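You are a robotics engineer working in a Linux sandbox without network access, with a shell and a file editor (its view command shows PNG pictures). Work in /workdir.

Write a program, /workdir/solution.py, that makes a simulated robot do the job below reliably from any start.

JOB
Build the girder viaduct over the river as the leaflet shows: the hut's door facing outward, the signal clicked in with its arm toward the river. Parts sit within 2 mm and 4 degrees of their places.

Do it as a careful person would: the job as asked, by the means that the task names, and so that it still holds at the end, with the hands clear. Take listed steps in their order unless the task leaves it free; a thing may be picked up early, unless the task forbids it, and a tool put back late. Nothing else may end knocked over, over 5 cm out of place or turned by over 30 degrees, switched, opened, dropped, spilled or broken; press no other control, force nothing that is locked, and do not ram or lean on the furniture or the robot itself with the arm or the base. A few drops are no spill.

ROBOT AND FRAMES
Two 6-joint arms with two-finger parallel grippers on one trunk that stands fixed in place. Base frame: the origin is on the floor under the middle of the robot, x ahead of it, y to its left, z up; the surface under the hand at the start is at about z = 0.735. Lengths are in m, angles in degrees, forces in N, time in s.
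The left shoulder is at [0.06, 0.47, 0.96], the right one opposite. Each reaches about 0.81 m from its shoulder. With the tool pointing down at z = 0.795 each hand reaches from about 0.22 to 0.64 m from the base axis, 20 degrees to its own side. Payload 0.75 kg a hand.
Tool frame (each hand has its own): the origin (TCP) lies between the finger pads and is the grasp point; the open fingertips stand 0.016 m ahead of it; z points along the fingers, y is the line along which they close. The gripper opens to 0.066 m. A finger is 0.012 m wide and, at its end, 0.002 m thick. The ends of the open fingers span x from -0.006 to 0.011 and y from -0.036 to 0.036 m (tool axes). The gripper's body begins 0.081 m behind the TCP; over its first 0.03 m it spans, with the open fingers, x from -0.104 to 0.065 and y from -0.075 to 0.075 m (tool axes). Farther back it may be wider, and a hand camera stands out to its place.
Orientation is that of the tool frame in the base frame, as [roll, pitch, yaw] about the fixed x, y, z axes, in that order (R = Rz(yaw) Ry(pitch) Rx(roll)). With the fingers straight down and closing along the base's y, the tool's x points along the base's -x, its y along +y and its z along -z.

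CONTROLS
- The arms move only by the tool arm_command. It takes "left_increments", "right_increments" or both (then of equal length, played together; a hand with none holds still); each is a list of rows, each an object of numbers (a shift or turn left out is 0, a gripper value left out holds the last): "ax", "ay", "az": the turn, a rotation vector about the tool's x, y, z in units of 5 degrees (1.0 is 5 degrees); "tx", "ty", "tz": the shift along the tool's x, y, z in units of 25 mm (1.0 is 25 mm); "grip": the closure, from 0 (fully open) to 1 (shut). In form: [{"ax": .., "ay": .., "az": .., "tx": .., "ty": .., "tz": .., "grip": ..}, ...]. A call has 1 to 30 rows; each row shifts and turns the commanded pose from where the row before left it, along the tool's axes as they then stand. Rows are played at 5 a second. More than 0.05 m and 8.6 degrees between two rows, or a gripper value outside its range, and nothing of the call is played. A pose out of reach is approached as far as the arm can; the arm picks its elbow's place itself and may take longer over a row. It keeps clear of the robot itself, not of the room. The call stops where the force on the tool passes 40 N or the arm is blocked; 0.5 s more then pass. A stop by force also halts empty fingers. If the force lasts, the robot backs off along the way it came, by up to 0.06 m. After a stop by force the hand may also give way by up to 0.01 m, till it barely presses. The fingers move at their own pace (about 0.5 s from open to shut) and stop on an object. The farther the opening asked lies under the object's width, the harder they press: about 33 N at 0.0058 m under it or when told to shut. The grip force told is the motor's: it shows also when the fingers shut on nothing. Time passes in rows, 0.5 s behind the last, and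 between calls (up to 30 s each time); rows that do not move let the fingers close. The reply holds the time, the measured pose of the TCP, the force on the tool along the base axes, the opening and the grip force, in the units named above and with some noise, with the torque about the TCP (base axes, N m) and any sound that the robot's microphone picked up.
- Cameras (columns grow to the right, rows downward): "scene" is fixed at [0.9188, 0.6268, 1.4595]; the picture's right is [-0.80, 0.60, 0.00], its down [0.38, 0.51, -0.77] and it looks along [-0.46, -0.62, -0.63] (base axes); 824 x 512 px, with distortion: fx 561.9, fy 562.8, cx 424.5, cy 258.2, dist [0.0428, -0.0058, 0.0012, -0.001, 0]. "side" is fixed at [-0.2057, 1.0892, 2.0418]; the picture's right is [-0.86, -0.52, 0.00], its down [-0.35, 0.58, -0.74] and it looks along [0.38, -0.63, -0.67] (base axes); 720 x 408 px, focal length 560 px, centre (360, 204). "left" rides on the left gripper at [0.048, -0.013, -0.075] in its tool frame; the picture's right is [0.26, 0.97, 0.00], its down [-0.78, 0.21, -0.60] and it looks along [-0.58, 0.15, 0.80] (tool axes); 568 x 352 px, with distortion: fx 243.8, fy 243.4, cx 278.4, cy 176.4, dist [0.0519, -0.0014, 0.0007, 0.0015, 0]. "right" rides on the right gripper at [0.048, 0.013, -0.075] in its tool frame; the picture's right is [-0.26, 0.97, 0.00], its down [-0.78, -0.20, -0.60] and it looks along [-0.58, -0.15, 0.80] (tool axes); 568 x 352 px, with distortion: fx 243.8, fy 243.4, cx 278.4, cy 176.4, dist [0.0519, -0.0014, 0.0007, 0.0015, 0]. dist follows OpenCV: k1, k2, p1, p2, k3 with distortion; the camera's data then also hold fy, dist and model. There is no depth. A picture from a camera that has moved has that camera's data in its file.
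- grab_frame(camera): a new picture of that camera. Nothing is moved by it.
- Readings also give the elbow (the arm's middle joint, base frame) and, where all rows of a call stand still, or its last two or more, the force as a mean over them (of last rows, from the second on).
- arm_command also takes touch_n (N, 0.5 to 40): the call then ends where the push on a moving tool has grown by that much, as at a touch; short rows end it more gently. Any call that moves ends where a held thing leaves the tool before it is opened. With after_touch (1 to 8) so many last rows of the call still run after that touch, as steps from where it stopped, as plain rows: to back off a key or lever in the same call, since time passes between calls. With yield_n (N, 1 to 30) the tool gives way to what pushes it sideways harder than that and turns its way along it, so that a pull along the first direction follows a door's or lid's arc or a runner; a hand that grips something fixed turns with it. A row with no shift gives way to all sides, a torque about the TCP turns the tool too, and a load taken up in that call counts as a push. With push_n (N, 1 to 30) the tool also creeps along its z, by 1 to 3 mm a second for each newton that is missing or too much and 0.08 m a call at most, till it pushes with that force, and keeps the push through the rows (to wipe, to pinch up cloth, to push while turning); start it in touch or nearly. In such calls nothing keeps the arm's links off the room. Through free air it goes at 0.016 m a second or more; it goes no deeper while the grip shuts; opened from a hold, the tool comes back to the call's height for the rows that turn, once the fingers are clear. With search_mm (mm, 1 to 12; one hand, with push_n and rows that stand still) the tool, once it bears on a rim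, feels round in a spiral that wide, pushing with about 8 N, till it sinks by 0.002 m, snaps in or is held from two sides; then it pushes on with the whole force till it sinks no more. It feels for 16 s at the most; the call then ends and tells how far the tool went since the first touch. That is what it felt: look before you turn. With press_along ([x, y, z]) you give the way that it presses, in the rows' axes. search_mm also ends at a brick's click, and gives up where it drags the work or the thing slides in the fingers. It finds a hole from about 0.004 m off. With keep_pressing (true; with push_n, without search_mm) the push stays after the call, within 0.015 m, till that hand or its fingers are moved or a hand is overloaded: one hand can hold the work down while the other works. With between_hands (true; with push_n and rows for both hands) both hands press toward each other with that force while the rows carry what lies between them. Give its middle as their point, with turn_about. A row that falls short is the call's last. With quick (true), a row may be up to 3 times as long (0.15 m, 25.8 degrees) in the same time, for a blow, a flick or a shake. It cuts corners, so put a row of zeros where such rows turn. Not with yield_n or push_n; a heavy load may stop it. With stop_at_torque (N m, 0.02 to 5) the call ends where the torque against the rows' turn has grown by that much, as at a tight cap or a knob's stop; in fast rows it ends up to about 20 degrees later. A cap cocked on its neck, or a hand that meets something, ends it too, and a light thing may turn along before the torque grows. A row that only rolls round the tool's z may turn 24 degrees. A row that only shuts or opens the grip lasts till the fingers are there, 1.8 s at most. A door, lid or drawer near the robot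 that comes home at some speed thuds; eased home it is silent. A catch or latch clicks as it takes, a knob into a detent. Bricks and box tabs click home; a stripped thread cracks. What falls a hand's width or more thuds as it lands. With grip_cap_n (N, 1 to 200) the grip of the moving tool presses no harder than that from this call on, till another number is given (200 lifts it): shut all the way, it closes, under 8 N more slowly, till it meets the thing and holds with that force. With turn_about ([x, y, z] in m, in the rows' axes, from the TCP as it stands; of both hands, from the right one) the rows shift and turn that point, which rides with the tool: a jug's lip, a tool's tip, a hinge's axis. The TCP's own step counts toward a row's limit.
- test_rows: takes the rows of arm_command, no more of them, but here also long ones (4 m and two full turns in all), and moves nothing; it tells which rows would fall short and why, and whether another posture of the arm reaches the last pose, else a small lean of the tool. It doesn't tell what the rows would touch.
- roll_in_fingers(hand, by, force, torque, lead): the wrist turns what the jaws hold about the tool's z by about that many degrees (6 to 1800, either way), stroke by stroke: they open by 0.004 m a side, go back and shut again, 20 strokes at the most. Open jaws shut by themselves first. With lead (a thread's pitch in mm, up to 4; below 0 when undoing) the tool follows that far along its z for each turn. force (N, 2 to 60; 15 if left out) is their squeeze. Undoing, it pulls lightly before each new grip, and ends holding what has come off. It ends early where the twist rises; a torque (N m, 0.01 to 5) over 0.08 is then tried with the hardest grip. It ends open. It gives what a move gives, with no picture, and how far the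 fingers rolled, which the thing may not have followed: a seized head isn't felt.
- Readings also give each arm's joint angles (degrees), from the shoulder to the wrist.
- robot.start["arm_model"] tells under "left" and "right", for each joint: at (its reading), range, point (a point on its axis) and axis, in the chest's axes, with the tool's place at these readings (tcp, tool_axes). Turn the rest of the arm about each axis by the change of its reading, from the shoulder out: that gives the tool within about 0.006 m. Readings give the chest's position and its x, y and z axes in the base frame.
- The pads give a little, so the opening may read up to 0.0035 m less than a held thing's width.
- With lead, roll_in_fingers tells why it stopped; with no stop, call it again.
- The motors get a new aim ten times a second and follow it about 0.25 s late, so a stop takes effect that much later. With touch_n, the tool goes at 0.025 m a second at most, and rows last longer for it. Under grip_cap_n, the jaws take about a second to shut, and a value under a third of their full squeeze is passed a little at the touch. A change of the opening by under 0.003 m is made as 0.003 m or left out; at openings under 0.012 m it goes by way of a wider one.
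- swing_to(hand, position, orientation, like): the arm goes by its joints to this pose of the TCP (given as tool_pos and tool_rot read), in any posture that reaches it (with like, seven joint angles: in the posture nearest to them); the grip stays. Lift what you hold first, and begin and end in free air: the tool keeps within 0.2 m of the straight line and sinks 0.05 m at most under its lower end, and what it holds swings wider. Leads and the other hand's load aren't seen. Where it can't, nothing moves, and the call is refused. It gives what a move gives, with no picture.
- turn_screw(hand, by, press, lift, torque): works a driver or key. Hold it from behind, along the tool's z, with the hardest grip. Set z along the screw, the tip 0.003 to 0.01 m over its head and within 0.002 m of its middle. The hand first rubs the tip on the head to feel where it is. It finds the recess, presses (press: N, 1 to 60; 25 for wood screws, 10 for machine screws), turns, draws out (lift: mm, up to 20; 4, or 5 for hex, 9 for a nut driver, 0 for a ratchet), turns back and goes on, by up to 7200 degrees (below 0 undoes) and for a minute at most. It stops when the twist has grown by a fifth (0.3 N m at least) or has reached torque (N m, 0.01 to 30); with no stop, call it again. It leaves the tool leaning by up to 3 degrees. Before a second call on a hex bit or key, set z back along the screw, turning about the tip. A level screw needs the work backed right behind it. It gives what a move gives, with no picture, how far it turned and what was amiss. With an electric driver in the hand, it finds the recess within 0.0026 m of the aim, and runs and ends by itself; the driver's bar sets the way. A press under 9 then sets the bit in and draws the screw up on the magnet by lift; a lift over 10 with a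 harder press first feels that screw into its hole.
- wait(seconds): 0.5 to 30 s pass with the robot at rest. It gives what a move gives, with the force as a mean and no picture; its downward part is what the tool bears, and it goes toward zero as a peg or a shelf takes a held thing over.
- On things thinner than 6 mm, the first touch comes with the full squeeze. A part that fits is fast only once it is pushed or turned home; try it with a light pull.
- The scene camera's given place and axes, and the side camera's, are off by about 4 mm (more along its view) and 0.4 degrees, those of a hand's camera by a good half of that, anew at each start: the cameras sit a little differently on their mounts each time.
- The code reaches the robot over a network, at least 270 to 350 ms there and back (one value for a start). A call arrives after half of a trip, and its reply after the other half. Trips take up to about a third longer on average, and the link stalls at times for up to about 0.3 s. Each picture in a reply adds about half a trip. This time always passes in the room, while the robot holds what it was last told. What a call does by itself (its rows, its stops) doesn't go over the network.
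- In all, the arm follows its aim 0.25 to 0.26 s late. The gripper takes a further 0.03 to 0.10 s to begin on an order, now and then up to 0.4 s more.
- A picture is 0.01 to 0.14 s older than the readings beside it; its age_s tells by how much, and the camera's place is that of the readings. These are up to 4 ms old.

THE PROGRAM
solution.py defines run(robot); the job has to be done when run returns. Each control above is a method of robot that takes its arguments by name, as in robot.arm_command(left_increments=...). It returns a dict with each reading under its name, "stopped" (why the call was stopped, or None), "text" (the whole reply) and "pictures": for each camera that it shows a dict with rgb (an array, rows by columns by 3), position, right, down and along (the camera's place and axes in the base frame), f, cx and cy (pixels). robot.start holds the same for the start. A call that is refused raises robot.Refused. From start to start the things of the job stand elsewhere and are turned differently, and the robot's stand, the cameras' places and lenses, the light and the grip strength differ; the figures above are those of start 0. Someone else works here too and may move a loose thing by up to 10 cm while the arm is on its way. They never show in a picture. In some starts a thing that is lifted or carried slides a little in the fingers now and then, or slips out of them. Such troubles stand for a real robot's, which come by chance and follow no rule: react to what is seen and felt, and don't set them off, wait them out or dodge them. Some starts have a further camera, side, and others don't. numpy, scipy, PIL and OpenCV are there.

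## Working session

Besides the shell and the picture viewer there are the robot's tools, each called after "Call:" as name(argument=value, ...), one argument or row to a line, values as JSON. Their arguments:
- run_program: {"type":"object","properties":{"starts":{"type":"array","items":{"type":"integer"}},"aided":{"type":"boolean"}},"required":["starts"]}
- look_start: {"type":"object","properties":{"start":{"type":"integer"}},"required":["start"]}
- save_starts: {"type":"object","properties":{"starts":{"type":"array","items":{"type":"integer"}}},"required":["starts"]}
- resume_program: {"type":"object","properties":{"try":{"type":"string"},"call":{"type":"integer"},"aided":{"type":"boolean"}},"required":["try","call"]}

Start 0 reads:
clock: 0.0
left_tool_pos: [0.3481, 0.0513, 0.9615]
left_tool_rot: [179.2, -0.6, 179.7]
left_contact_force: [-0.5, 0.2, -0.7]
left_torque: [0.03, -0.01, 0.01]
left_width: 0.066
left_grip_force: 0.0
left_joint angles: [55.5, 32.7, 0.0, 61.0, 0.1, 87.3, 55.1]
left_elbow: [0.1798, 0.295, 1.18]
right_tool_pos: [0.3839, -0.3556, 1.0622]
right_tool_rot: [-180.0, -0.7, -179.9]
right_contact_force: [-0.5, 0.0, -0.8]
right_torque: [0.03, -0.02, -0.02]
right_width: 0.066
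right_grip_force: 0.0
right_joint angles: [19.3, -2.6, 0.0, 92.7, 0.2, 90.6, 19.1]
right_elbow: [0.103, -0.455, 1.262]
chest position: [-0.0, -0.0, 0.9599]
chest axes: [[1.0, 0.0, 0.0], [0.0, 1.0, 0.0], [0.0, 0.0, 1.0]]
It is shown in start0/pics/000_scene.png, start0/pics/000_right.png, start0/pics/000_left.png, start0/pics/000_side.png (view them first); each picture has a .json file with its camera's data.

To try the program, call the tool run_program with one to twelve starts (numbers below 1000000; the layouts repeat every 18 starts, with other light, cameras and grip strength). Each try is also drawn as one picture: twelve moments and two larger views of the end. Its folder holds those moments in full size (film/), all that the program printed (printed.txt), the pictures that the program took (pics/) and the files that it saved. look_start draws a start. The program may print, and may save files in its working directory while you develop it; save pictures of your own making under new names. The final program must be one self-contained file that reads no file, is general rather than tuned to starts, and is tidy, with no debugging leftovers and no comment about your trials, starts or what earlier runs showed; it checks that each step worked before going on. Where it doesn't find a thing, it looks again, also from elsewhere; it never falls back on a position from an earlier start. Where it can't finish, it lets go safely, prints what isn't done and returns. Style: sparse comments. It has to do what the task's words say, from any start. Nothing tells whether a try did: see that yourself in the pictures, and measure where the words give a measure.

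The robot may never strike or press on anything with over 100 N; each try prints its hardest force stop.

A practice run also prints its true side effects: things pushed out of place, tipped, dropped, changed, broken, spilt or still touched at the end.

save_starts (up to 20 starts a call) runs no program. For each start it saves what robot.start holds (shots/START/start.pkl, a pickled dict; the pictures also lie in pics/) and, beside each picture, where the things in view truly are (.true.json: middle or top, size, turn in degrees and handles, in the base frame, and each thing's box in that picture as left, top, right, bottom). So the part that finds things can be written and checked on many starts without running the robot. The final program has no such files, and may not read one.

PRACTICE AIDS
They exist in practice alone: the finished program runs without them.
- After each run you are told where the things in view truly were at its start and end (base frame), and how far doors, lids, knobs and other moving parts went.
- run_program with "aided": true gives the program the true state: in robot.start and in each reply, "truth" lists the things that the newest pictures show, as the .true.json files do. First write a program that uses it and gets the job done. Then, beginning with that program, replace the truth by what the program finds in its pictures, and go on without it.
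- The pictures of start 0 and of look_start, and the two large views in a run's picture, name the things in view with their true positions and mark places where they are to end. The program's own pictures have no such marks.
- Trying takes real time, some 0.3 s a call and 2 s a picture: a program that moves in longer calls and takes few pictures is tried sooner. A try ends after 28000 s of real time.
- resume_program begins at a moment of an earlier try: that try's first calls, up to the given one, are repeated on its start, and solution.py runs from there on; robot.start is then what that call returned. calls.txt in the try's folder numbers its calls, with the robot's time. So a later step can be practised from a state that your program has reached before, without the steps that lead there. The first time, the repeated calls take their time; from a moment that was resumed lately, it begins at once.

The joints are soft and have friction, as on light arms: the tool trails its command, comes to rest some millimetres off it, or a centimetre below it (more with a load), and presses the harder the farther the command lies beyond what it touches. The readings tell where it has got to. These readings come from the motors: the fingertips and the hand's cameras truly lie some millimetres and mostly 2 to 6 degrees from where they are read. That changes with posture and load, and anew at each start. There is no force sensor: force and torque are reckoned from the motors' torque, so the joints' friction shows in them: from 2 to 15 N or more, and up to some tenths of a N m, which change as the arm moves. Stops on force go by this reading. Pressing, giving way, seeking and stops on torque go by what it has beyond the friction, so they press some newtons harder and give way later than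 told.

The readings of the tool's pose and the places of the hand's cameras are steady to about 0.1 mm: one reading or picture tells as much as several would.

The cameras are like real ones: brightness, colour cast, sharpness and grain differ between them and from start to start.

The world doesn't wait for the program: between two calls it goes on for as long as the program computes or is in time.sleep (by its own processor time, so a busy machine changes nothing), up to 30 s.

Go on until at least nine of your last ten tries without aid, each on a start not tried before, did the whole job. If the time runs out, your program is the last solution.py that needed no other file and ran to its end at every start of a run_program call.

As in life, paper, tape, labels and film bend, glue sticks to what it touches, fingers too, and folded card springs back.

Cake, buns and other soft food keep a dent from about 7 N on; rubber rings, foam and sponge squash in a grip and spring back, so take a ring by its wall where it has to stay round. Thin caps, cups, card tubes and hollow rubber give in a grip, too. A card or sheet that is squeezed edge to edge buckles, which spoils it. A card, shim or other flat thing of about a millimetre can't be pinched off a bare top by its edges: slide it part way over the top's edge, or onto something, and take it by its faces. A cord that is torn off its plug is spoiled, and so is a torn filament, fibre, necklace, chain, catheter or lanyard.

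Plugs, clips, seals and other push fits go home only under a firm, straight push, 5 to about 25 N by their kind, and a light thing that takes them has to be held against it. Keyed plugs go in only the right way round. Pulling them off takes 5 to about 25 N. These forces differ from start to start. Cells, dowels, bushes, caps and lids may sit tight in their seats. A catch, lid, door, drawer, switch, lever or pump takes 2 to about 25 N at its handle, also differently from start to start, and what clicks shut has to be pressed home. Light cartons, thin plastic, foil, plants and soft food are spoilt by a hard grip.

```bash
cd /workdir; ls -laR . | head -50; for f in start0/pics/*.json; do echo $f; cat $f; echo; done; nproc; free -g; python3 -c "import cv2, scipy, numpy; print(cv2.__version__, scipy.__version__, numpy.__version__)"; pip list 2>/dev/null
```

```text
.:
total 16
drwxr-xr-x  4 agent agent 4096 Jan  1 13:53 .
drwxr-xr-x 22 root  root  4096 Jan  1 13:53 ..
drwxr-xr-x  2 agent agent 4096 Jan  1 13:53 pics
drwxr-xr-x  3 agent agent 4096 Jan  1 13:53 start0

./pics:
total 8
drwxr-xr-x 2 agent agent 4096 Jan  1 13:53 .
drwxr-xr-x 4 agent agent 4096 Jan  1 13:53 ..

./start0:
total 12
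drwxr-xr-x 3 agent agent 4096 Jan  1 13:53 .
drwxr-xr-x 4 agent agent 4096 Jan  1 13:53 ..
drwxr-xr-x 2 agent agent 4096 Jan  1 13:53 pics

./start0/pics:
total 1608
drwxr-xr-x 2 agent agent   4096 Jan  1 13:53 .
drwxr-xr-x 3 agent agent   4096 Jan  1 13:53 ..
-rw-r--r-- 1 agent agent    276 Jan  1  1970 000_left.json
-rw-r--r-- 1 agent agent 287832 Jan  1  1970 000_left.png
-rw-r--r-- 1 agent agent    279 Jan  1  1970 000_right.json
-rw-r--r-- 1 agent agent 310258 Jan  1  1970 000_right.png
-rw-r--r-- 1 agent agent    276 Jan  1  1970 000_scene.json
-rw-r--r-- 1 agent agent 562740 Jan  1  1970 000_scene.png
-rw-r--r-- 1 agent agent    199 Jan  1  1970 000_side.json
-rw-r--r-- 1 agent agent 453763 Jan  1  1970 000_side.png
start0/pics/000_left.json
{"position": [0.3014, 0.0382, 1.0374], "right": [-0.2508, 0.9679, 0.0161], "down": [0.7826, 0.1929, 0.5919], "along": [0.5698, 0.1611, -0.8059], "f": 243.8, "cx": 278.4, "cy": 176.4, "fy": 243.4, "dist": [0.0519, -0.0014, 0.0007, 0.0015, 0], "model": "radial", "age_s": 0.038}
start0/pics/000_right.json
{"position": [0.3369, -0.3434, 1.1379], "right": [0.2534, 0.9674, -0.0031], "down": [0.7839, -0.2035, 0.5867], "along": [0.5669, -0.1511, -0.8099], "f": 243.8, "cx": 278.4, "cy": 176.4, "fy": 243.4, "dist": [0.0519, -0.0014, 0.0007, 0.0015, 0], "model": "radial", "age_s": 0.018}
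start0/pics/000_scene.json
{"position": [0.9188, 0.6268, 1.4595], "right": [-0.8026, 0.5965, 0.0], "down": [0.3772, 0.5075, -0.7747], "along": [-0.4621, -0.6218, -0.6323], "f": 561.9, "cx": 424.5, "cy": 258.2, "fy": 562.8, "dist": [0.0428, -0.0058, 0.0012, -0.001, 0], "model": "radial", "age_s": 0.039}
start0/pics/000_side.json
{"position": [-0.2057, 1.0892, 2.0418], "right": [-0.8553, -0.5182, 0.0], "down": [-0.3492, 0.5763, -0.7389], "along": [0.3829, -0.632, -0.6738], "f": 560.5, "cx": 360.0, "cy": 204.0, "age_s": 0.033}
2
               total        used        free      shared  buff/cache   available
Mem:               3           0           3           0           0           3
Swap:              0           0           0
4.12.0 1.16.1 2.3.5
```

View /workdir/start0/pics/000_scene.png

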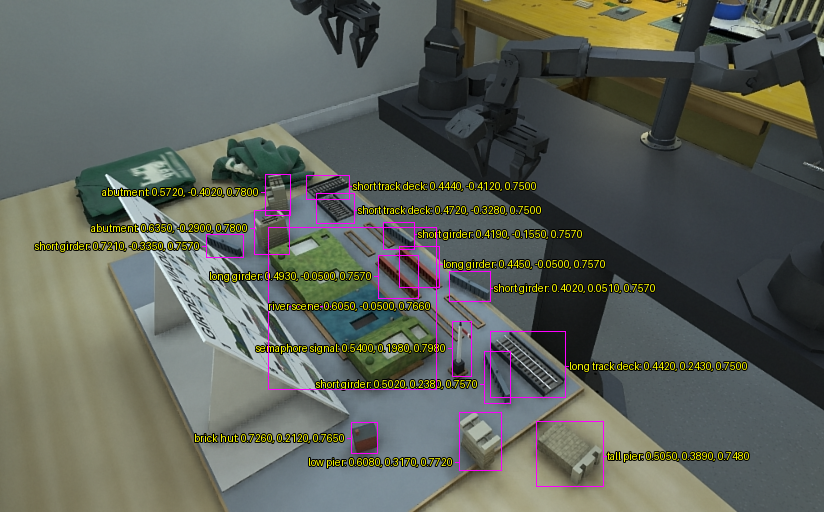

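View /workdir/start0/pics/000_right.png

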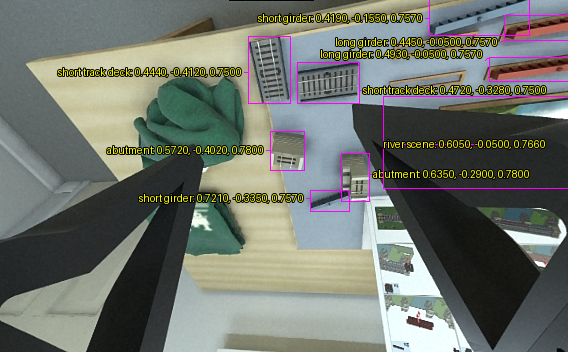

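View /workdir/start0/pics/000_left.png

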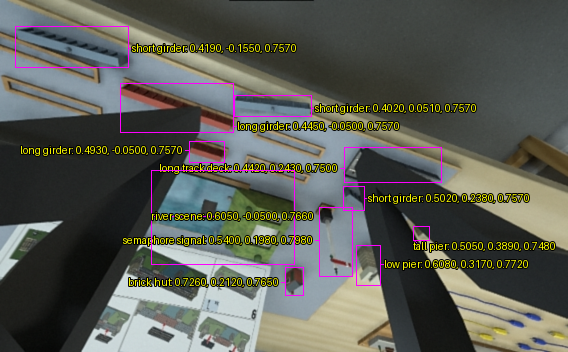

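View /workdir/start0/pics/000_side.png

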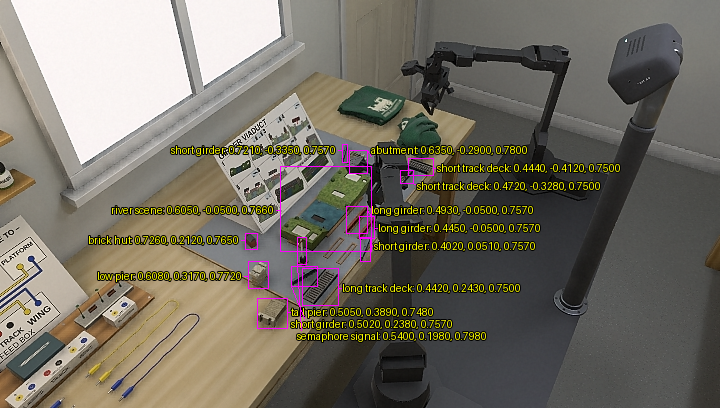

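Call:
save_starts(
  starts=[0,1,2,3,4,5,6,7,8,9,10,11,12,13,14,15,16,17],
)

```text
shots/0: start.pkl, pics/000_scene.true.json, pics/000_right.true.json, pics/000_left.true.json, pics/000_side.true.json
shots/1: start.pkl, pics/000_scene.true.json, pics/000_right.true.json, pics/000_left.true.json, pics/000_side.true.json
shots/2: start.pkl, pics/000_scene.true.json, pics/000_right.true.json, pics/000_left.true.json, pics/000_side.true.json
shots/3: start.pkl, pics/000_scene.true.json, pics/000_right.true.json, pics/000_left.true.json, pics/000_side.true.json
shots/4: start.pkl, pics/000_scene.true.json, pics/000_right.true.json, pics/000_left.true.json, pics/000_side.true.json
shots/5: start.pkl, pics/000_scene.true.json, pics/000_right.true.json, pics/000_left.true.json, pics/000_side.true.json
shots/6: start.pkl, pics/000_scene.true.json, pics/000_right.true.json, pics/000_left.true.json, pics/000_side.true.json
shots/7: start.pkl, pics/000_scene.true.json, pics/000_right.true.json, pics/000_left.true.json, pics/000_side.true.json
shots/8: start.pkl, pics/000_scene.true.json, pics/000_right.true.json, pics/000_left.true.json, pics/000_side.true.json
shots/9: start.pkl, pics/000_scene.true.json, pics/000_right.true.json, pics/000_left.true.json, pics/000_side.true.json
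shots/10: start.pkl, pics/000_scene.true.json, pics/000_right.true.json, pics/000_left.true.json, pics/000_side.true.json
shots/11: start.pkl, pics/000_scene.true.json, pics/000_right.true.json, pics/000_left.true.json, pics/000_side.true.json
shots/12: start.pkl, pics/000_scene.true.json, pics/000_right.true.json, pics/000_left.true.json, pics/000_side.true.json
shots/13: start.pkl, pics/000_scene.true.json, pics/000_right.true.json, pics/000_left.true.json, pics/000_side.true.json
shots/14: start.pkl, pics/000_scene.true.json, pics/000_right.true.json, pics/000_left.true.json, pics/000_side.true.json
shots/15: start.pkl, pics/000_scene.true.json, pics/000_right.true.json, pics/000_left.true.json, pics/000_side.true.json
shots/16: start.pkl, pics/000_scene.true.json, pics/000_right.true.json, pics/000_left.true.json, pics/000_side.true.json
shots/17: start.pkl, pics/000_scene.true.json, pics/000_right.true.json, pics/000_left.true.json, pics/000_side.true.json
```

```bash
cd /workdir; ls shots/0 shots/0/pics; cat shots/0/pics/000_scene.true.json; python3 -c "
import pickle
d=pickle.load(open('shots/0/start.pkl','rb'))
for k,v in d.items():
    if k=='pictures':
        for c,p in v.items(): print(c,{a:(b if a!='rgb' else b.shape) for a,b in p.items()})
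    else: print(k,repr(v))
"
```

```text
shots/0:
pics
start.pkl

shots/0/pics:
000_left.json
000_left.png
000_left.true.json
000_right.json
000_right.png
000_right.true.json
000_scene.json
000_scene.png
000_scene.true.json
000_side.json
000_side.png
000_side.true.json
{"time_s": 0.0, "things": [{"name": "tall pier", "centre": [0.505, 0.389, 0.748], "size": [0.028, 0.052, 0.072], "yaw": -85.0, "tilt": 87, "foot_top_z": [0.732, 0.764], "box": [536, 421, 603, 486]}, {"name": "low pier", "centre": [0.608, 0.317, 0.772], "size": [0.028, 0.052, 0.056], "yaw": 1.0, "tilt": 0, "foot_top_z": [0.744, 0.8], "box": [459, 412, 501, 470]}, {"name": "abutment", "centre": [0.635, -0.29, 0.78], "size": [0.038, 0.053, 0.072], "yaw": 90.0, "tilt": 0, "foot_top_z": [0.744, 0.816], "box": [254, 210, 289, 254]}, {"name": "abutment", "centre": [0.572, -0.402, 0.78], "size": [0.038, 0.053, 0.072], "yaw": 165.0, "tilt": 0, "foot_top_z": [0.744, 0.816], "box": [265, 174, 290, 215]}, {"name": "long girder", "centre": [0.445, -0.05, 0.757], "size": [0.122, 0.008, 0.026], "yaw": -90.0, "tilt": 0, "foot_top_z": [0.744, 0.77], "box": [399, 246, 439, 287]}, {"name": "short girder", "centre": [0.402, 0.051, 0.757], "size": [0.087, 0.008, 0.026], "yaw": -76.0, "tilt": 0, "foot_top_z": [0.744, 0.77], "box": [449, 271, 490, 301]}, {"name": "short girder", "centre": [0.419, -0.155, 0.757], "size": [0.087, 0.008, 0.026], "yaw": -84.0, "tilt": 0, "foot_top_z": [0.744, 0.77], "box": [383, 222, 414, 249]}, {"name": "long girder", "centre": [0.493, -0.05, 0.757], "size": [0.122, 0.008, 0.026], "yaw": -90.0, "tilt": 0, "foot_top_z": [0.744, 0.77], "box": [378, 255, 418, 298]}, {"name": "short girder", "centre": [0.502, 0.238, 0.757], "size": [0.087, 0.008, 0.026], "yaw": 71.0, "tilt": 0, "foot_top_z": [0.744, 0.77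], "box": [484, 351, 510, 403]}, {"name": "short girder", "centre": [0.721, -0.335, 0.757], "size": [0.087, 0.008, 0.026], "yaw": -67.0, "tilt": 0, "foot_top_z": [0.744, 0.77], "box": [206, 234, 243, 257]}, {"name": "long track deck", "centre": [0.442, 0.243, 0.75], "size": [0.123, 0.044, 0.012], "yaw": -90.0, "tilt": 0, "foot_top_z": [0.744, 0.756], "box": [490, 331, 565, 397]}, {"name": "short track deck", "centre": [0.472, -0.328, 0.75], "size": [0.087, 0.044, 0.012], "yaw": -90.0, "tilt": 0, "foot_top_z": [0.744, 0.756], "box": [316, 193, 354, 223]}, {"name": "short track deck", "centre": [0.444, -0.412, 0.75], "size": [0.087, 0.044, 0.012], "yaw": -179.0, "tilt": 0, "foot_top_z": [0.744, 0.756], "box": [306, 175, 349, 199]}, {"name": "brick hut", "centre": [0.726, 0.212, 0.765], "size": [0.032, 0.022, 0.043], "yaw": -17.0, "tilt": 0, "foot_top_z": [0.744, 0.787], "box": [351, 422, 377, 453]}, {"name": "semaphore signal", "centre": [0.54, 0.198, 0.798], "size": [0.029, 0.014, 0.108], "yaw": -90.0, "tilt": 0, "foot_top_z": [0.744, 0.852], "box": [452, 321, 471, 376]}, {"name": "river scene", "centre": [0.605, -0.05, 0.766], "size": [0.372, 0.124, 0.045], "yaw": -90.0, "tilt": 0, "foot_top_z": [0.744, 0.789], "box": [268, 227, 436, 389]}]}stopped None
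text 'clock: 0.0\nleft_tool_pos: [0.3481, 0.0513, 0.9615]\nleft_tool_rot: [179.2, -0.6, 179.7]\nleft_contact_force: [-0.5, 0.2, -0.7]\nleft_torque: [0.03, -0.01, 0.01]\nleft_width: 0.066\nleft_grip_force: 0.0\nleft_joint angles: [55.5, 32.7, 0.0, 61.0, 0.1, 87.3, 55.1]\nleft_elbow: [0.1798, 0.295, 1.18]\nright_tool_pos: [0.3839, -0.3556, 1.0622]\nright_tool_rot: [-180.0, -0.7, -179.9]\nright_contact_force: [-0.5, 0.0, -0.8]\nright_torque: [0.03, -0.02, -0.02]\nright_width: 0.066\nright_grip_force: 0.0\nright_joint angles: [19.3, -2.6, 0.0, 92.7, 0.2, 90.6, 19.1]\nright_elbow: [0.103, -0.455, 1.262]\nchest position: [-0.0, -0.0, 0.9599]\nchest axes: [[1.0, 0.0, 0.0], [0.0, 1.0, 0.0], [0.0, 0.0, 1.0]]'
clock 0.0
left_tool_pos [0.3481, 0.0513, 0.9615]
left_tool_rot [179.2, -0.6, 179.7]
left_contact_force [-0.5, 0.2, -0.7]
left_torque [0.03, -0.01, 0.01]
left_width 0.066
left_grip_force 0.0
left_joint angles [55.5, 32.7, 0.0, 61.0, 0.1, 87.3, 55.1]
left_elbow [0.1798, 0.295, 1.18]
right_tool_pos [0.3839, -0.3556, 1.0622]
right_tool_rot [-180.0, -0.7, -179.9]
right_contact_force [-0.5, 0.0, -0.8]
right_torque [0.03, -0.02, -0.02]
right_width 0.066
right_grip_force 0.0
right_joint angles [19.3, -2.6, 0.0, 92.7, 0.2, 90.6, 19.1]
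right_elbow [0.103, -0.455, 1.262]
chest position [-0.0, -0.0, 0.9599]
chest axes [[1.0, 0.0, 0.0], [0.0, 1.0, 0.0], [0.0, 0.0, 1.0]]
scene {'position': array([0.9188, 0.6268, 1.4595]), 'right': array([-0.8026,  0.5965,  0.    ]), 'down': array([ 0.3772,  0.5075, -0.7747]), 'along': array([-0.4621, -0.6218, -0.6323]), 'f': 561.9, 'cx': 424.5, 'cy': 258.2, 'fy': 562.8, 'dist': array([ 0.0428, -0.0058,  0.0012, -0.001 ,  0.    ]), 'model': 'radial', 'age_s': 0.039, 'rgb': (512, 824, 3)}
right {'position': array([ 0.3369, -0.3434,  1.1379]), 'right': array([ 0.2534,  0.9674, -0.0031]), 'down': array([ 0.7839, -0.2035,  0.5867]), 'along': array([ 0.5669, -0.1511, -0.8099]), 'f': 243.8, 'cx': 278.4, 'cy': 176.4, 'fy': 243.4, 'dist': array([ 0.0519, -0.0014,  0.0007,  0.0015,  0.    ]), 'model': 'radial', 'age_s': 0.018, 'rgb': (352, 568, 3)}
left {'position': array([0.3014, 0.0382, 1.0374]), 'right': array([-0.2508,  0.9679,  0.0161]), 'down': array([0.7826, 0.1929, 0.5919]), 'along': array([ 0.5698,  0.1611, -0.8059]), 'f': 243.8, 'cx': 278.4, 'cy': 176.4, 'fy': 243.4, 'dist': array([ 0.0519, -0.0014,  0.0007,  0.0015,  0.    ]), 'model': 'radial', 'age_s': 0.038, 'rgb': (352, 568, 3)}
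side {'position': array([-0.2057,  1.0892,  2.0418]), 'right': array([-0.8553, -0.5182,  0.    ]), 'down': array([-0.3492,  0.5763, -0.7389]), 'along': array([ 0.3829, -0.632 , -0.6738]), 'f': 560.5, 'cx': 360.0, 'cy': 204.0, 'age_s': 0.033, 'rgb': (408, 720, 3)}
arm_model {'left': {'at': [55.45, 32.68, 0.0, 60.96, 0.05, 87.33, 55.1], 'range': [[-175.0, 175.0], [-104.0, 70.0], [0.0, 0.0], [2.0, 178.0], [-175.0, 175.0], [-105.0, 126.0], [-175.0, 175.0]], 'point': [[0.06, 0.47, -0.048], [0.06, 0.47, 0.0], [0.06, 0.47, 0.0], [0.1803, 0.2953, 0.2204], [0.2935, 0.1309, 0.2077], [0.3501, 0.0487, 0.2013], [0.349, 0.0501, 0.0966]], 'axis': [[0.0, 0.0, -1.0], [0.8237, 0.5671, 0.0], [0.0, 0.0, 0.0], [0.8237, 0.5671, 0.0], [-0.5659, 0.822, 0.0635], [0.8236, 0.5671, -0.0009], [0.0104, -0.0135, 0.9999]], 'slides': [False, False, False, False, False, False, False], 'tcp': [0.3481, 0.0514, 0.0016], 'tool_axes': [[-0.9999, 0.0052, 0.0096], [0.0053, 0.9999, 0.0134], [-0.0096, 0.0135, -0.9999]]}, 'right': {'at': [19.29, -2.57, 0.0, 92.67, 0.23, 90.64, 19.11], 'range': [[-175.0, 175.0], [-104.0, 70.0], [0.0, 0.0], [2.0, 178.0], [-175.0, 175.0], [-105.0, 126.0], [-175.0, 175.0]], 'point': [[0.06, -0.47, -0.0481], [0.06, -0.47, 0.0], [0.06, -0.47, 0.0], [0.1035, -0.4548, 0.3024], [0.2922, -0.3887, 0.302], [0.3866, -0.3557, 0.3018], [0.3852, -0.3558, 0.1971]], 'axis': [[0.0, 0.0, 1.0], [-0.3303, 0.9439, 0.0], [0.0, 0.0, 0.0], [-0.3303, 0.9439, 0.0], [0.9439, 0.3303, -0.0018], [-0.3303, 0.9439, 0.004], [-0.0135, -0.0005, -0.9999]], 'slides': [False, False, False, False, False, False, False], 'tcp': [0.384, -0.3558, 0.1021], 'tool_axes': [[-0.9999, -0.0023, 0.0127], [-0.0023, 1.0, -0.0004], [-0.0127, -0.0005, -0.9999]]}}
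```

View /workdir/shots/0/pics/000_scene.png

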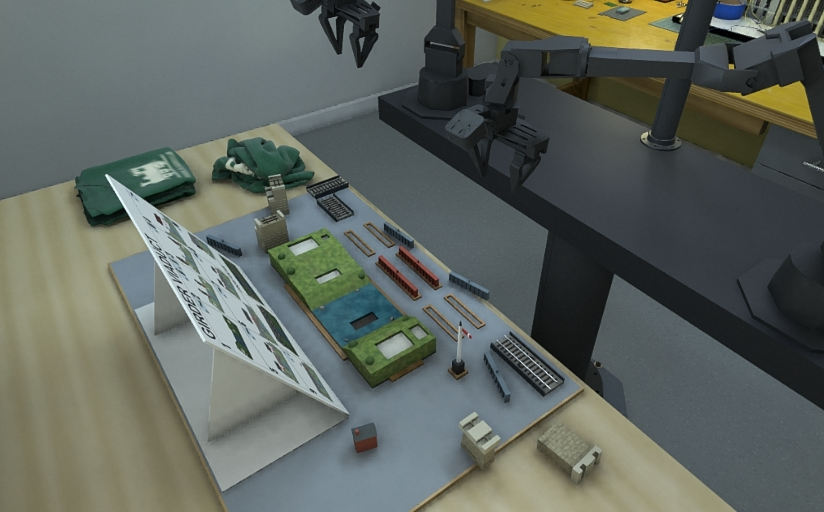

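```bash
cd /workdir; mkdir -p dev; cat > dev/show.py <<'E'
import json,glob
for s in range(18):
    th={}
    L=[]
    for c in ['scene','side','left','right']:
        try: d=json.load(open(f'shots/{s}/pics/000_{c}.true.json'))
        except: continue
        for t in d['things']:
            k=(t['name'],tuple(t['centre']))
            th.setdefault(k,[t,[]])[1].append(c[:2])
    print('--- start',s, json.load(open(f'shots/{s}/pics/000_scene.json'))['position'])
    for k,(t,c) in sorted(th.items()):
        print(f"  {t['name'][:12]:12s} {t['centre']} y{t['yaw']:.0f} t{t['tilt']}", t['size'] if s<3 or t['name'] in('river scene',) else '', '' if 'sc' in c else 'NOTSC')
E
python3 dev/show.py | head -130
python3 - <<'E'
from PIL import Image
for k in range(3):
    W=Image.new('RGB',(824*2,512*3))
    for i in range(6):
        W.paste(Image.open(f'/workdir/shots/{k*6+i}/pics/000_scene.png'),((i%2)*824,(i//2)*512))
    W.save(f'/workdir/dev/m{k}.png')
E
```

```text
--- start 0 [0.9188, 0.6268, 1.4595]
  abutment     [0.572, -0.402, 0.78] y165 t0 [0.038, 0.053, 0.072] 
  abutment     [0.635, -0.29, 0.78] y90 t0 [0.038, 0.053, 0.072] 
  brick hut    [0.726, 0.212, 0.765] y-17 t0 [0.032, 0.022, 0.043] 
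  long girder  [0.445, -0.05, 0.757] y-90 t0 [0.122, 0.008, 0.026] 
  long girder  [0.493, -0.05, 0.757] y-90 t0 [0.122, 0.008, 0.026] 
  long track d [0.442, 0.243, 0.75] y-90 t0 [0.123, 0.044, 0.012] 
  low pier     [0.608, 0.317, 0.772] y1 t0 [0.028, 0.052, 0.056] 
  river scene  [0.605, -0.05, 0.766] y-90 t0 [0.372, 0.124, 0.045] 
  semaphore si [0.54, 0.198, 0.798] y-90 t0 [0.029, 0.014, 0.108] 
  short girder [0.402, 0.051, 0.757] y-76 t0 [0.087, 0.008, 0.026] 
  short girder [0.419, -0.155, 0.757] y-84 t0 [0.087, 0.008, 0.026] 
  short girder [0.502, 0.238, 0.757] y71 t0 [0.087, 0.008, 0.026] 
  short girder [0.721, -0.335, 0.757] y-67 t0 [0.087, 0.008, 0.026] 
  short track  [0.444, -0.412, 0.75] y-179 t0 [0.087, 0.044, 0.012] 
  short track  [0.472, -0.328, 0.75] y-90 t0 [0.087, 0.044, 0.012] 
  tall pier    [0.505, 0.389, 0.748] y-85 t87 [0.028, 0.052, 0.072] 
--- start 1 [0.0548, -0.6768, 1.952]
  abutment     [0.406, -0.392, 0.778] y-146 t15 [0.038, 0.053, 0.072] 
  abutment     [0.535, -0.24, 0.78] y90 t0 [0.038, 0.053, 0.072] 
  brick hut    [0.488, 0.223, 0.765] y-18 t0 [0.032, 0.022, 0.043] 
  long girder  [0.345, 0.0, 0.757] y-90 t0 [0.122, 0.008, 0.026] 
  long girder  [0.393, 0.0, 0.757] y-90 t0 [0.122, 0.008, 0.026] 
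  long track d [0.355, 0.28, 0.75] y-90 t0 [0.123, 0.044, 0.012] 
  low pier     [0.386, 0.418, 0.748] y-87 t86 [0.028, 0.052, 0.056] 
  river scene  [0.505, 0.0, 0.766] y-90 t0 [0.372, 0.124, 0.045] 
  semaphore si [0.44, 0.248, 0.798] y-90 t0 [0.029, 0.014, 0.108] 
  short girder [0.309, -0.134, 0.757] y-76 t0 [0.087, 0.008, 0.026] 
  short girder [0.345, 0.14, 0.757] y-90 t0 [0.087, 0.008, 0.026] 
  short girder [0.393, 0.14, 0.757] y-90 t0 [0.087, 0.008, 0.026] 
  short girder [0.629, -0.254, 0.757] y-29 t0 [0.087, 0.008, 0.026] 
  short track  [0.339, -0.366, 0.75] y92 t0 [0.087, 0.044, 0.012] 
  short track  [0.459, -0.245, 0.75] y101 t0 [0.087, 0.044, 0.012] 
  tall pier    [0.574, 0.295, 0.78] y-69 t0 [0.028, 0.052, 0.072] 
--- start 2 [0.0974, 0.6151, 1.5753]
  abutment     [0.485, -0.172, 0.78] y89 t0 [0.038, 0.053, 0.072] 
  abutment     [0.618, -0.315, 0.78] y34 t0 [0.038, 0.053, 0.072] 
  brick hut    [0.369, 0.234, 0.765] y173 t0 [0.032, 0.022, 0.043] 
  long girder  [0.351, 0.068, 0.757] y81 t0 [0.122, 0.008, 0.026] 
  long girder  [0.395, 0.05, 0.757] y-90 t0 [0.122, 0.008, 0.026] 
  long track d [0.48, 0.42, 0.75] y-177 t0 [0.123, 0.044, 0.012] 
  low pier     [0.674, 0.322, 0.772] y39 t0 [0.028, 0.052, 0.056] 
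  river scene  [0.555, 0.05, 0.766] y-90 t0 [0.372, 0.124, 0.045] 
  semaphore si [0.49, 0.298, 0.798] y-90 t0 [0.029, 0.014, 0.108] 
  short girder [0.395, -0.09, 0.757] y-90 t0 [0.087, 0.008, 0.026] 
  short girder [0.398, 0.357, 0.757] y11 t0 [0.087, 0.008, 0.026] 
  short girder [0.443, -0.09, 0.757] y-90 t0 [0.087, 0.008, 0.026] 
  short girder [0.472, 0.163, 0.757] y-88 t0 [0.087, 0.008, 0.026] 
  short track  [0.4, -0.225, 0.75] y-90 t0 [0.087, 0.044, 0.012] 
  short track  [0.518, -0.299, 0.75] y-67 t0 [0.087, 0.044, 0.012] 
  tall pier    [0.621, 0.412, 0.78] y108 t0 [0.028, 0.052, 0.072] 
--- start 3 [0.9489, 0.2141, 1.6377]
  abutment     [0.533, -0.299, 0.78] y-111 t0  
  abutment     [0.629, -0.258, 0.78] y-151 t0  
  brick hut    [0.304, 0.109, 0.765] y0 t0  
  long girder  [0.345, 0.05, 0.757] y-90 t0  
  long girder  [0.596, 0.174, 0.757] y90 t0  
  long track d [0.438, 0.466, 0.746] y161 t7  
  low pier     [0.57, 0.278, 0.772] y-45 t0  
  river scene  [0.505, 0.05, 0.766] y-90 t0 [0.372, 0.124, 0.045] 
  semaphore si [0.44, 0.298, 0.798] y-90 t0  
  short girder [0.308, 0.187, 0.757] y-116 t0  
  short girder [0.345, -0.09, 0.757] y-90 t0  
  short girder [0.363, 0.315, 0.757] y-176 t0  
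  short girder [0.393, -0.09, 0.757] y-90 t0  
  short track  [0.361, -0.321, 0.75] y14 t0  
  short track  [0.39, -0.211, 0.75] y-153 t0  
  tall pier    [0.329, 0.278, 0.78] y91 t0  
--- start 4 [0.1419, 0.7531, 1.5089]
  abutment     [0.535, -0.19, 0.78] y90 t0  
  abutment     [0.613, -0.326, 0.78] y-30 t0  
  brick hut    [0.572, 0.425, 0.765] y-78 t0  
  long girder  [0.345, 0.05, 0.757] y-90 t0  
  long girder  [0.422, 0.113, 0.757] y92 t0  
  long track d [0.467, 0.422, 0.75] y-171 t0  
  low pier     [0.45, 0.343, 0.772] y87 t0  
  river scene  [0.505, 0.05, 0.766] y-90 t0 [0.372, 0.124, 0.045] 
  semaphore si [0.44, 0.298, 0.798] y-90 t0  
  short girder [0.307, 0.162, 0.757] y-110 t0  
  short girder [0.345, 0.19, 0.757] y-90 t0  
  short girder [0.373, -0.096, 0.757] y-86 t0  
  short girder [0.419, -0.083, 0.757] y-84 t0  
  short track  [0.435, -0.225, 0.75] y-90 t0  
  short track  [0.539, -0.31, 0.75] y103 t0  
  tall pier    [0.383, 0.276, 0.78] y172 t0  
--- start 5 [0.9251, -0.4791, 1.5063]
  abutment     [0.357, -0.321, 0.78] y-40 t0  
  abutment     [0.535, -0.19, 0.78] y90 t0  
  brick hut    [0.599, 0.318, 0.765] y-137 t0  
  long girder  [0.307, 0.245, 0.757] y89 t0  
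  long girder  [0.393, 0.05, 0.757] y-90 t0  
  long track d [0.351, 0.419, 0.75] y107 t0  
  low pier     [0.56, 0.429, 0.772] y-79 t0  
  river scene  [0.505, 0.05, 0.766] y-90 t0 [0.372, 0.124, 0.045] 
  semaphore si [0.44, 0.298, 0.798] y-90 t0  
  short girder [0.305, -0.106, 0.757] y85 t0  
  short girder [0.419, -0.026, 0.757] y87 t0  
  short girder [0.481, 0.376, 0.757] y-95 t0  
  short girder [0.526, 0.3, 0.757] y87 t0  
  short track  [0.387, -0.203, 0.75] y5 t0  
  short track  [0.579, -0.327, 0.75] y-9 t0  
  tall pier    [0.568, 0.375, 0.78] y-89 t0  
--- start 6 [0.1483, 0.8967, 1.4134]
  abutment     [0.539, -0.295, 0.777] y-165 t15  
  abutment     [0.554, -0.137, 0.78] y-45 t0  
  brick hut    [0.448, 0.457, 0.765] y92 t0  
  long girder  [0.345, 0.1, 0.757] y-90 t0  
  long girder  [0.393, 0.1, 0.757] y-90 t0  
  long track d [0.375, 0.473, 0.75] y-79 t0  
  low pier     [0.523, 0.516, 0.748] y101 t86  
  river scene  [0.505, 0.1, 0.766] y-90 t0 [0.372, 0.124, 0.045] 
  semaphore si [0.44, 0.348, 0.798] y-90 t0  
  short girder [0.311, 0.238, 0.757] y-107 t0  
  short girder [0.345, -0.04, 0.757] y-90 t0  
  short girder [0.392, 0.335, 0.757] y-93 t0  
  short girder [0.393, -0.04, 0.757] y-90 t0  
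  short track  [0.328, -0.16, 0.75] y-124 t0  
  short track  [0.435, -0.175, 0.75] y-90 t0  
  tall pier    [0.504, 0.418, 0.78] y147 t0  
--- start 7 [0.1548, 0.812, 1.4178]
  abutment     [0.535, -0.24, 0.78] y90 t0  
  abutment     [0.613, -0.44, 0.754] y102 t90  
  brick hut    [0.438, 0.353, 0.765] y79 t0  
  long girder  [0.305, 0.09, 0.757] y-76 t0  
  long girder  [0.345, 0.0, 0.757] y-90 t0  
  long track d [0.332, 0.311, 0.75] y107 t0  
  low pier     [0.499, 0.374, 0.772] y-51 t0  
  river scene  [0.505, 0.0, 0.766] y-90 t0 [0.372, 0.124, 0.045] 
  semaphore si [0.44, 0.248, 0.798] y-90 t0  
  short girder [0.308, -0.127, 0.757] y-107 t0  Traceback (most recent call last):
  File "/workdir/dev/show.py", line 13, in <module>
    print(f"  {t['name'][:12]:12s} {t['centre']} y{t['yaw']:.0f} t{t['tilt']}", t['size'] if s<3 or t['name'] in('river scene',) else '', '' if 'sc' in c else 'NOTSC')
                                                   ~^^^^^^^
KeyError: 'yaw'
Exception ignored on flushing sys.stdout:
BrokenPipeError: [Errno 32] Broken pipe
```

View /workdir/dev/m0.png

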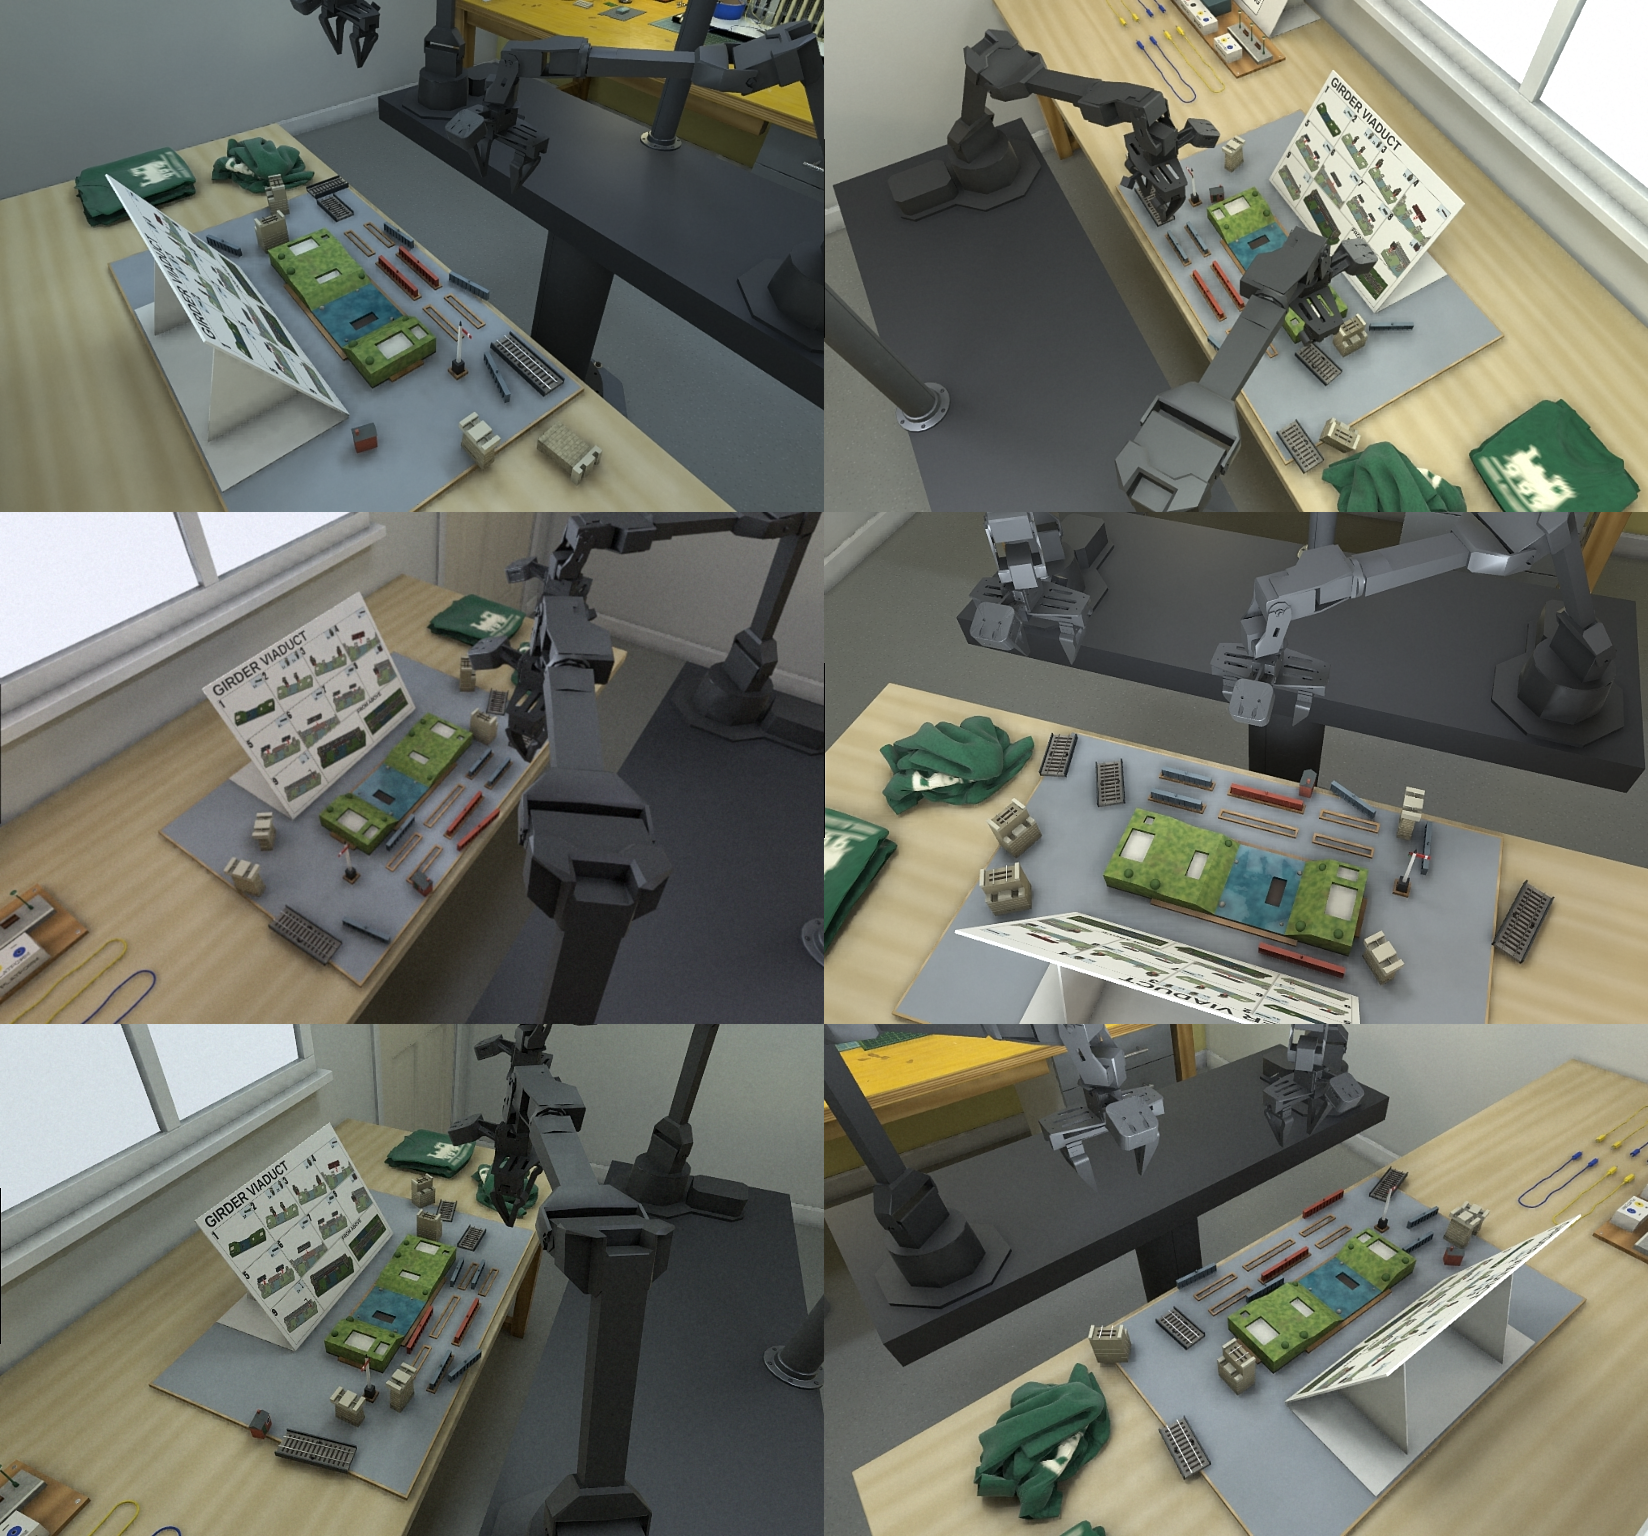

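```bash
cd /workdir; cat > dev/show.py <<'E'
import json,glob,sys
for s in map(int,sys.argv[1:]):
    th={}
    L=[]
    for c in ['scene','side','left','right']:
        try: d=json.load(open(f'shots/{s}/pics/000_{c}.true.json'))
        except: continue
        L.append(c)
        for t in d['things']:
            k=(t['name'],tuple(t['centre']))
            th.setdefault(k,[t,[]])[1].append(c[:2])
    print('--- start',s, json.load(open(f'shots/{s}/pics/000_scene.json'))['position'], 'side' in L)
    out=[]
    for k,(t,c) in sorted(th.items()):
        n=''.join(w[0] for w in t['name'].split()[:3])
        x,y,z=t['centre']
        out.append(f"{n} {x*1000:.0f},{y*1000:.0f} y{t.get('yaw',999):.0f}"+(f" z{z} T{t['tilt']}" if t.get('tilt') else '')+('' if 'sc' in c else ' NOTSC'))
        if 'yaw' not in t: out.append(str(t))
    print('; '.join(out))
E
python3 dev/show.py 7 8 9 10 11 12 13 14 15 16 17
```

```text
--- start 7 [0.1548, 0.812, 1.4178] True
a 535,-240 y90; a 613,-440 y102 z0.754 T90; bh 438,353 y79; lg 305,90 y-76; lg 345,0 y-90; ltd 332,311 y107; lp 499,374 y-51; rs 505,0 y-90; ss 440,248 y-90; sg 308,-127 y-107; sg 345,140 y-90; sg 393,140 y-90; sg 430,-225 y32; std 327,-345 y112; std 436,-355 y-144; tp 591,372 y89
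--- start 8 [0.8167, 0.633, 1.3762] True
a 366,-407 y82; a 585,-300 y-103; bh 385,308 y132; lg 295,-50 y-90; lg 343,-50 y-90; ltd 266,294 y-91; lp 576,294 y-16; rs 455,-50 y-90; ss 390,198 y-90; sg 295,-190 y-90; sg 295,90 y-90; sg 343,-190 y-90; sg 348,198 y-93; std 322,-297 y83; std 540,-412 y81; tp 475,296 y-113
--- start 9 [0.7993, -0.5797, 1.5142] True
a 585,-240 y90; a 662,-314 y25; bh 395,378 y108; lg 360,92 y82; lg 418,120 y88; ltd 405,280 y-90; lp 599,280 y5; rs 555,0 y-90; ss 490,248 y-90; sg 367,-216 y-86; sg 395,140 y-90; sg 443,-140 y-90; sg 523,357 y-19; std 410,-313 y16; std 538,-327 y-160; tp 670,353 y-46
--- start 10 [0.8181, 0.6153, 1.5752] True
a 375,-360 y-104; a 585,-240 y90; bh 498,369 y33; gct 483,-530 y999; {'name': 'green club t-shirt', 'centre': [0.483, -0.53, 0.765], 'corners': [[0.39, -0.435, 0.75], [0.473, -0.636, 0.748], [0.596, -0.566, 0.741], [0.484, -0.43, 0.744]], 'top_z': 0.823, 'own_corners': [[0.406, -0.509, 0.737], [0.472, -0.559, 0.74], [0.471, -0.616, 0.736], [0.428, -0.441, 0.736]], 'lies_open': 0.18, 'neck': [0.582, -0.555, 0.744], 'box': [292, 122, 376, 172]}; lg 395,0 y-90; lg 443,0 y-90; ltd 425,295 y-96; lp 581,415 y148 z0.748 T86; ss 490,248 y-90; sg 343,-124 y90; sg 395,140 y-90; sg 396,-214 y148; sg 572,257 y-89; std 482,-372 y-172; std 606,-349 y-41; tp 661,246 y79
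--- start 11 [0.0426, 0.8752, 1.377] True
a 634,-93 y97; a 717,-166 y14; bh 518,573 y-80 z0.751 T88; lg 445,150 y-90; lg 493,150 y-90; ltd 455,430 y-90; lp 676,528 y149; rs 605,150 y-90; ss 540,398 y-90; sg 410,47 y-108; sg 410,511 y-96; sg 445,290 y-90; sg 508,-48 y73; std 450,-125 y-90; std 529,-212 y-84; tp 535,461 y166
--- start 12 [0.9436, 0.1551, 1.6906] True
a 585,-140 y90; a 647,-247 y-13; bh 671,367 y-75; lg 363,190 y-80; lg 395,100 y-90; ltd 580,493 y-180 z0.747 T16; lp 365,345 y24; rs 555,100 y-90; ss 490,348 y-90; sg 368,-14 y81; sg 400,-116 y-27; sg 438,435 y157; sg 443,240 y-90; std 384,-181 y-7; std 423,-262 y5; tp 362,467 y-170
--- start 13 [0.6808, 0.5411, 1.7251] True
a 535,-190 y90; a 614,-324 y166; bh 595,333 y-89; lg 345,50 y-90; lg 415,63 y99; ltd 355,330 y-90; lp 518,374 y61; rs 505,50 y-90; ss 440,298 y-90; sg 311,208 y119; sg 345,-90 y-90; sg 393,-90 y-90; sg 447,476 y-53; std 386,-236 y133; std 522,-301 y174; tp 450,381 y-179
--- start 14 [0.9007, -0.3986, 1.5299] True
a 490,-187 y-83; a 585,-90 y90; bh 625,506 y-161; lg 363,220 y80; lg 636,289 y92; ltd 374,510 y75; lp 648,442 y-171; rs 555,150 y-90; ss 490,398 y-90; sg 374,15 y-92; sg 443,10 y-90; sg 443,290 y-90; sg 488,528 y-81; std 397,-187 y139; std 656,-177 y77; tp 385,393 y-59
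--- start 15 [0.8904, -0.635, 1.9589] True
a 477,-296 y115; a 568,-280 y54; bh 543,186 y-84; lg 393,-50 y-90; lg 595,-48 y-96; ltd 347,179 y-178; lp 395,384 y169; rs 505,-50 y-90; ss 440,198 y-90; sg 421,-178 y91; sg 444,292 y172; sg 605,238 y77; sg 618,-395 y17; std 350,-325 y-90; std 441,-403 y-134; tp 481,390 y125 z0.748 T87
--- start 16 [0.8884, -0.41, 1.648] True
a 373,-429 y160; a 517,-281 y66; bh 360,297 y-64; lg 345,-50 y-90; lg 393,-50 y-90; ltd 528,335 y175 z0.749 T17; lp 617,249 y-107; rs 505,-50 y-90; ss 440,198 y-90; sg 310,-149 y-90; sg 346,-270 y19; sg 382,181 y145; sg 393,90 y-90; std 354,-332 y-6; std 574,-427 y-169; tp 506,201 y157
--- start 17 [0.0158, 1.1284, 1.5933] True
a 590,-313 y-62; a 676,-231 y110; bh 592,269 y49; lg 395,50 y-90; lg 557,331 y0; ltd 604,455 y72 z0.747 T6; lp 476,477 y-100 z0.748 T86; rs 555,50 y-90; ss 490,298 y-90; sg 355,-87 y75; sg 358,347 y-84; sg 395,-90 y-90; sg 414,275 y45; std 380,-221 y-79; std 485,-225 y-90; tp 518,380 y-115
```

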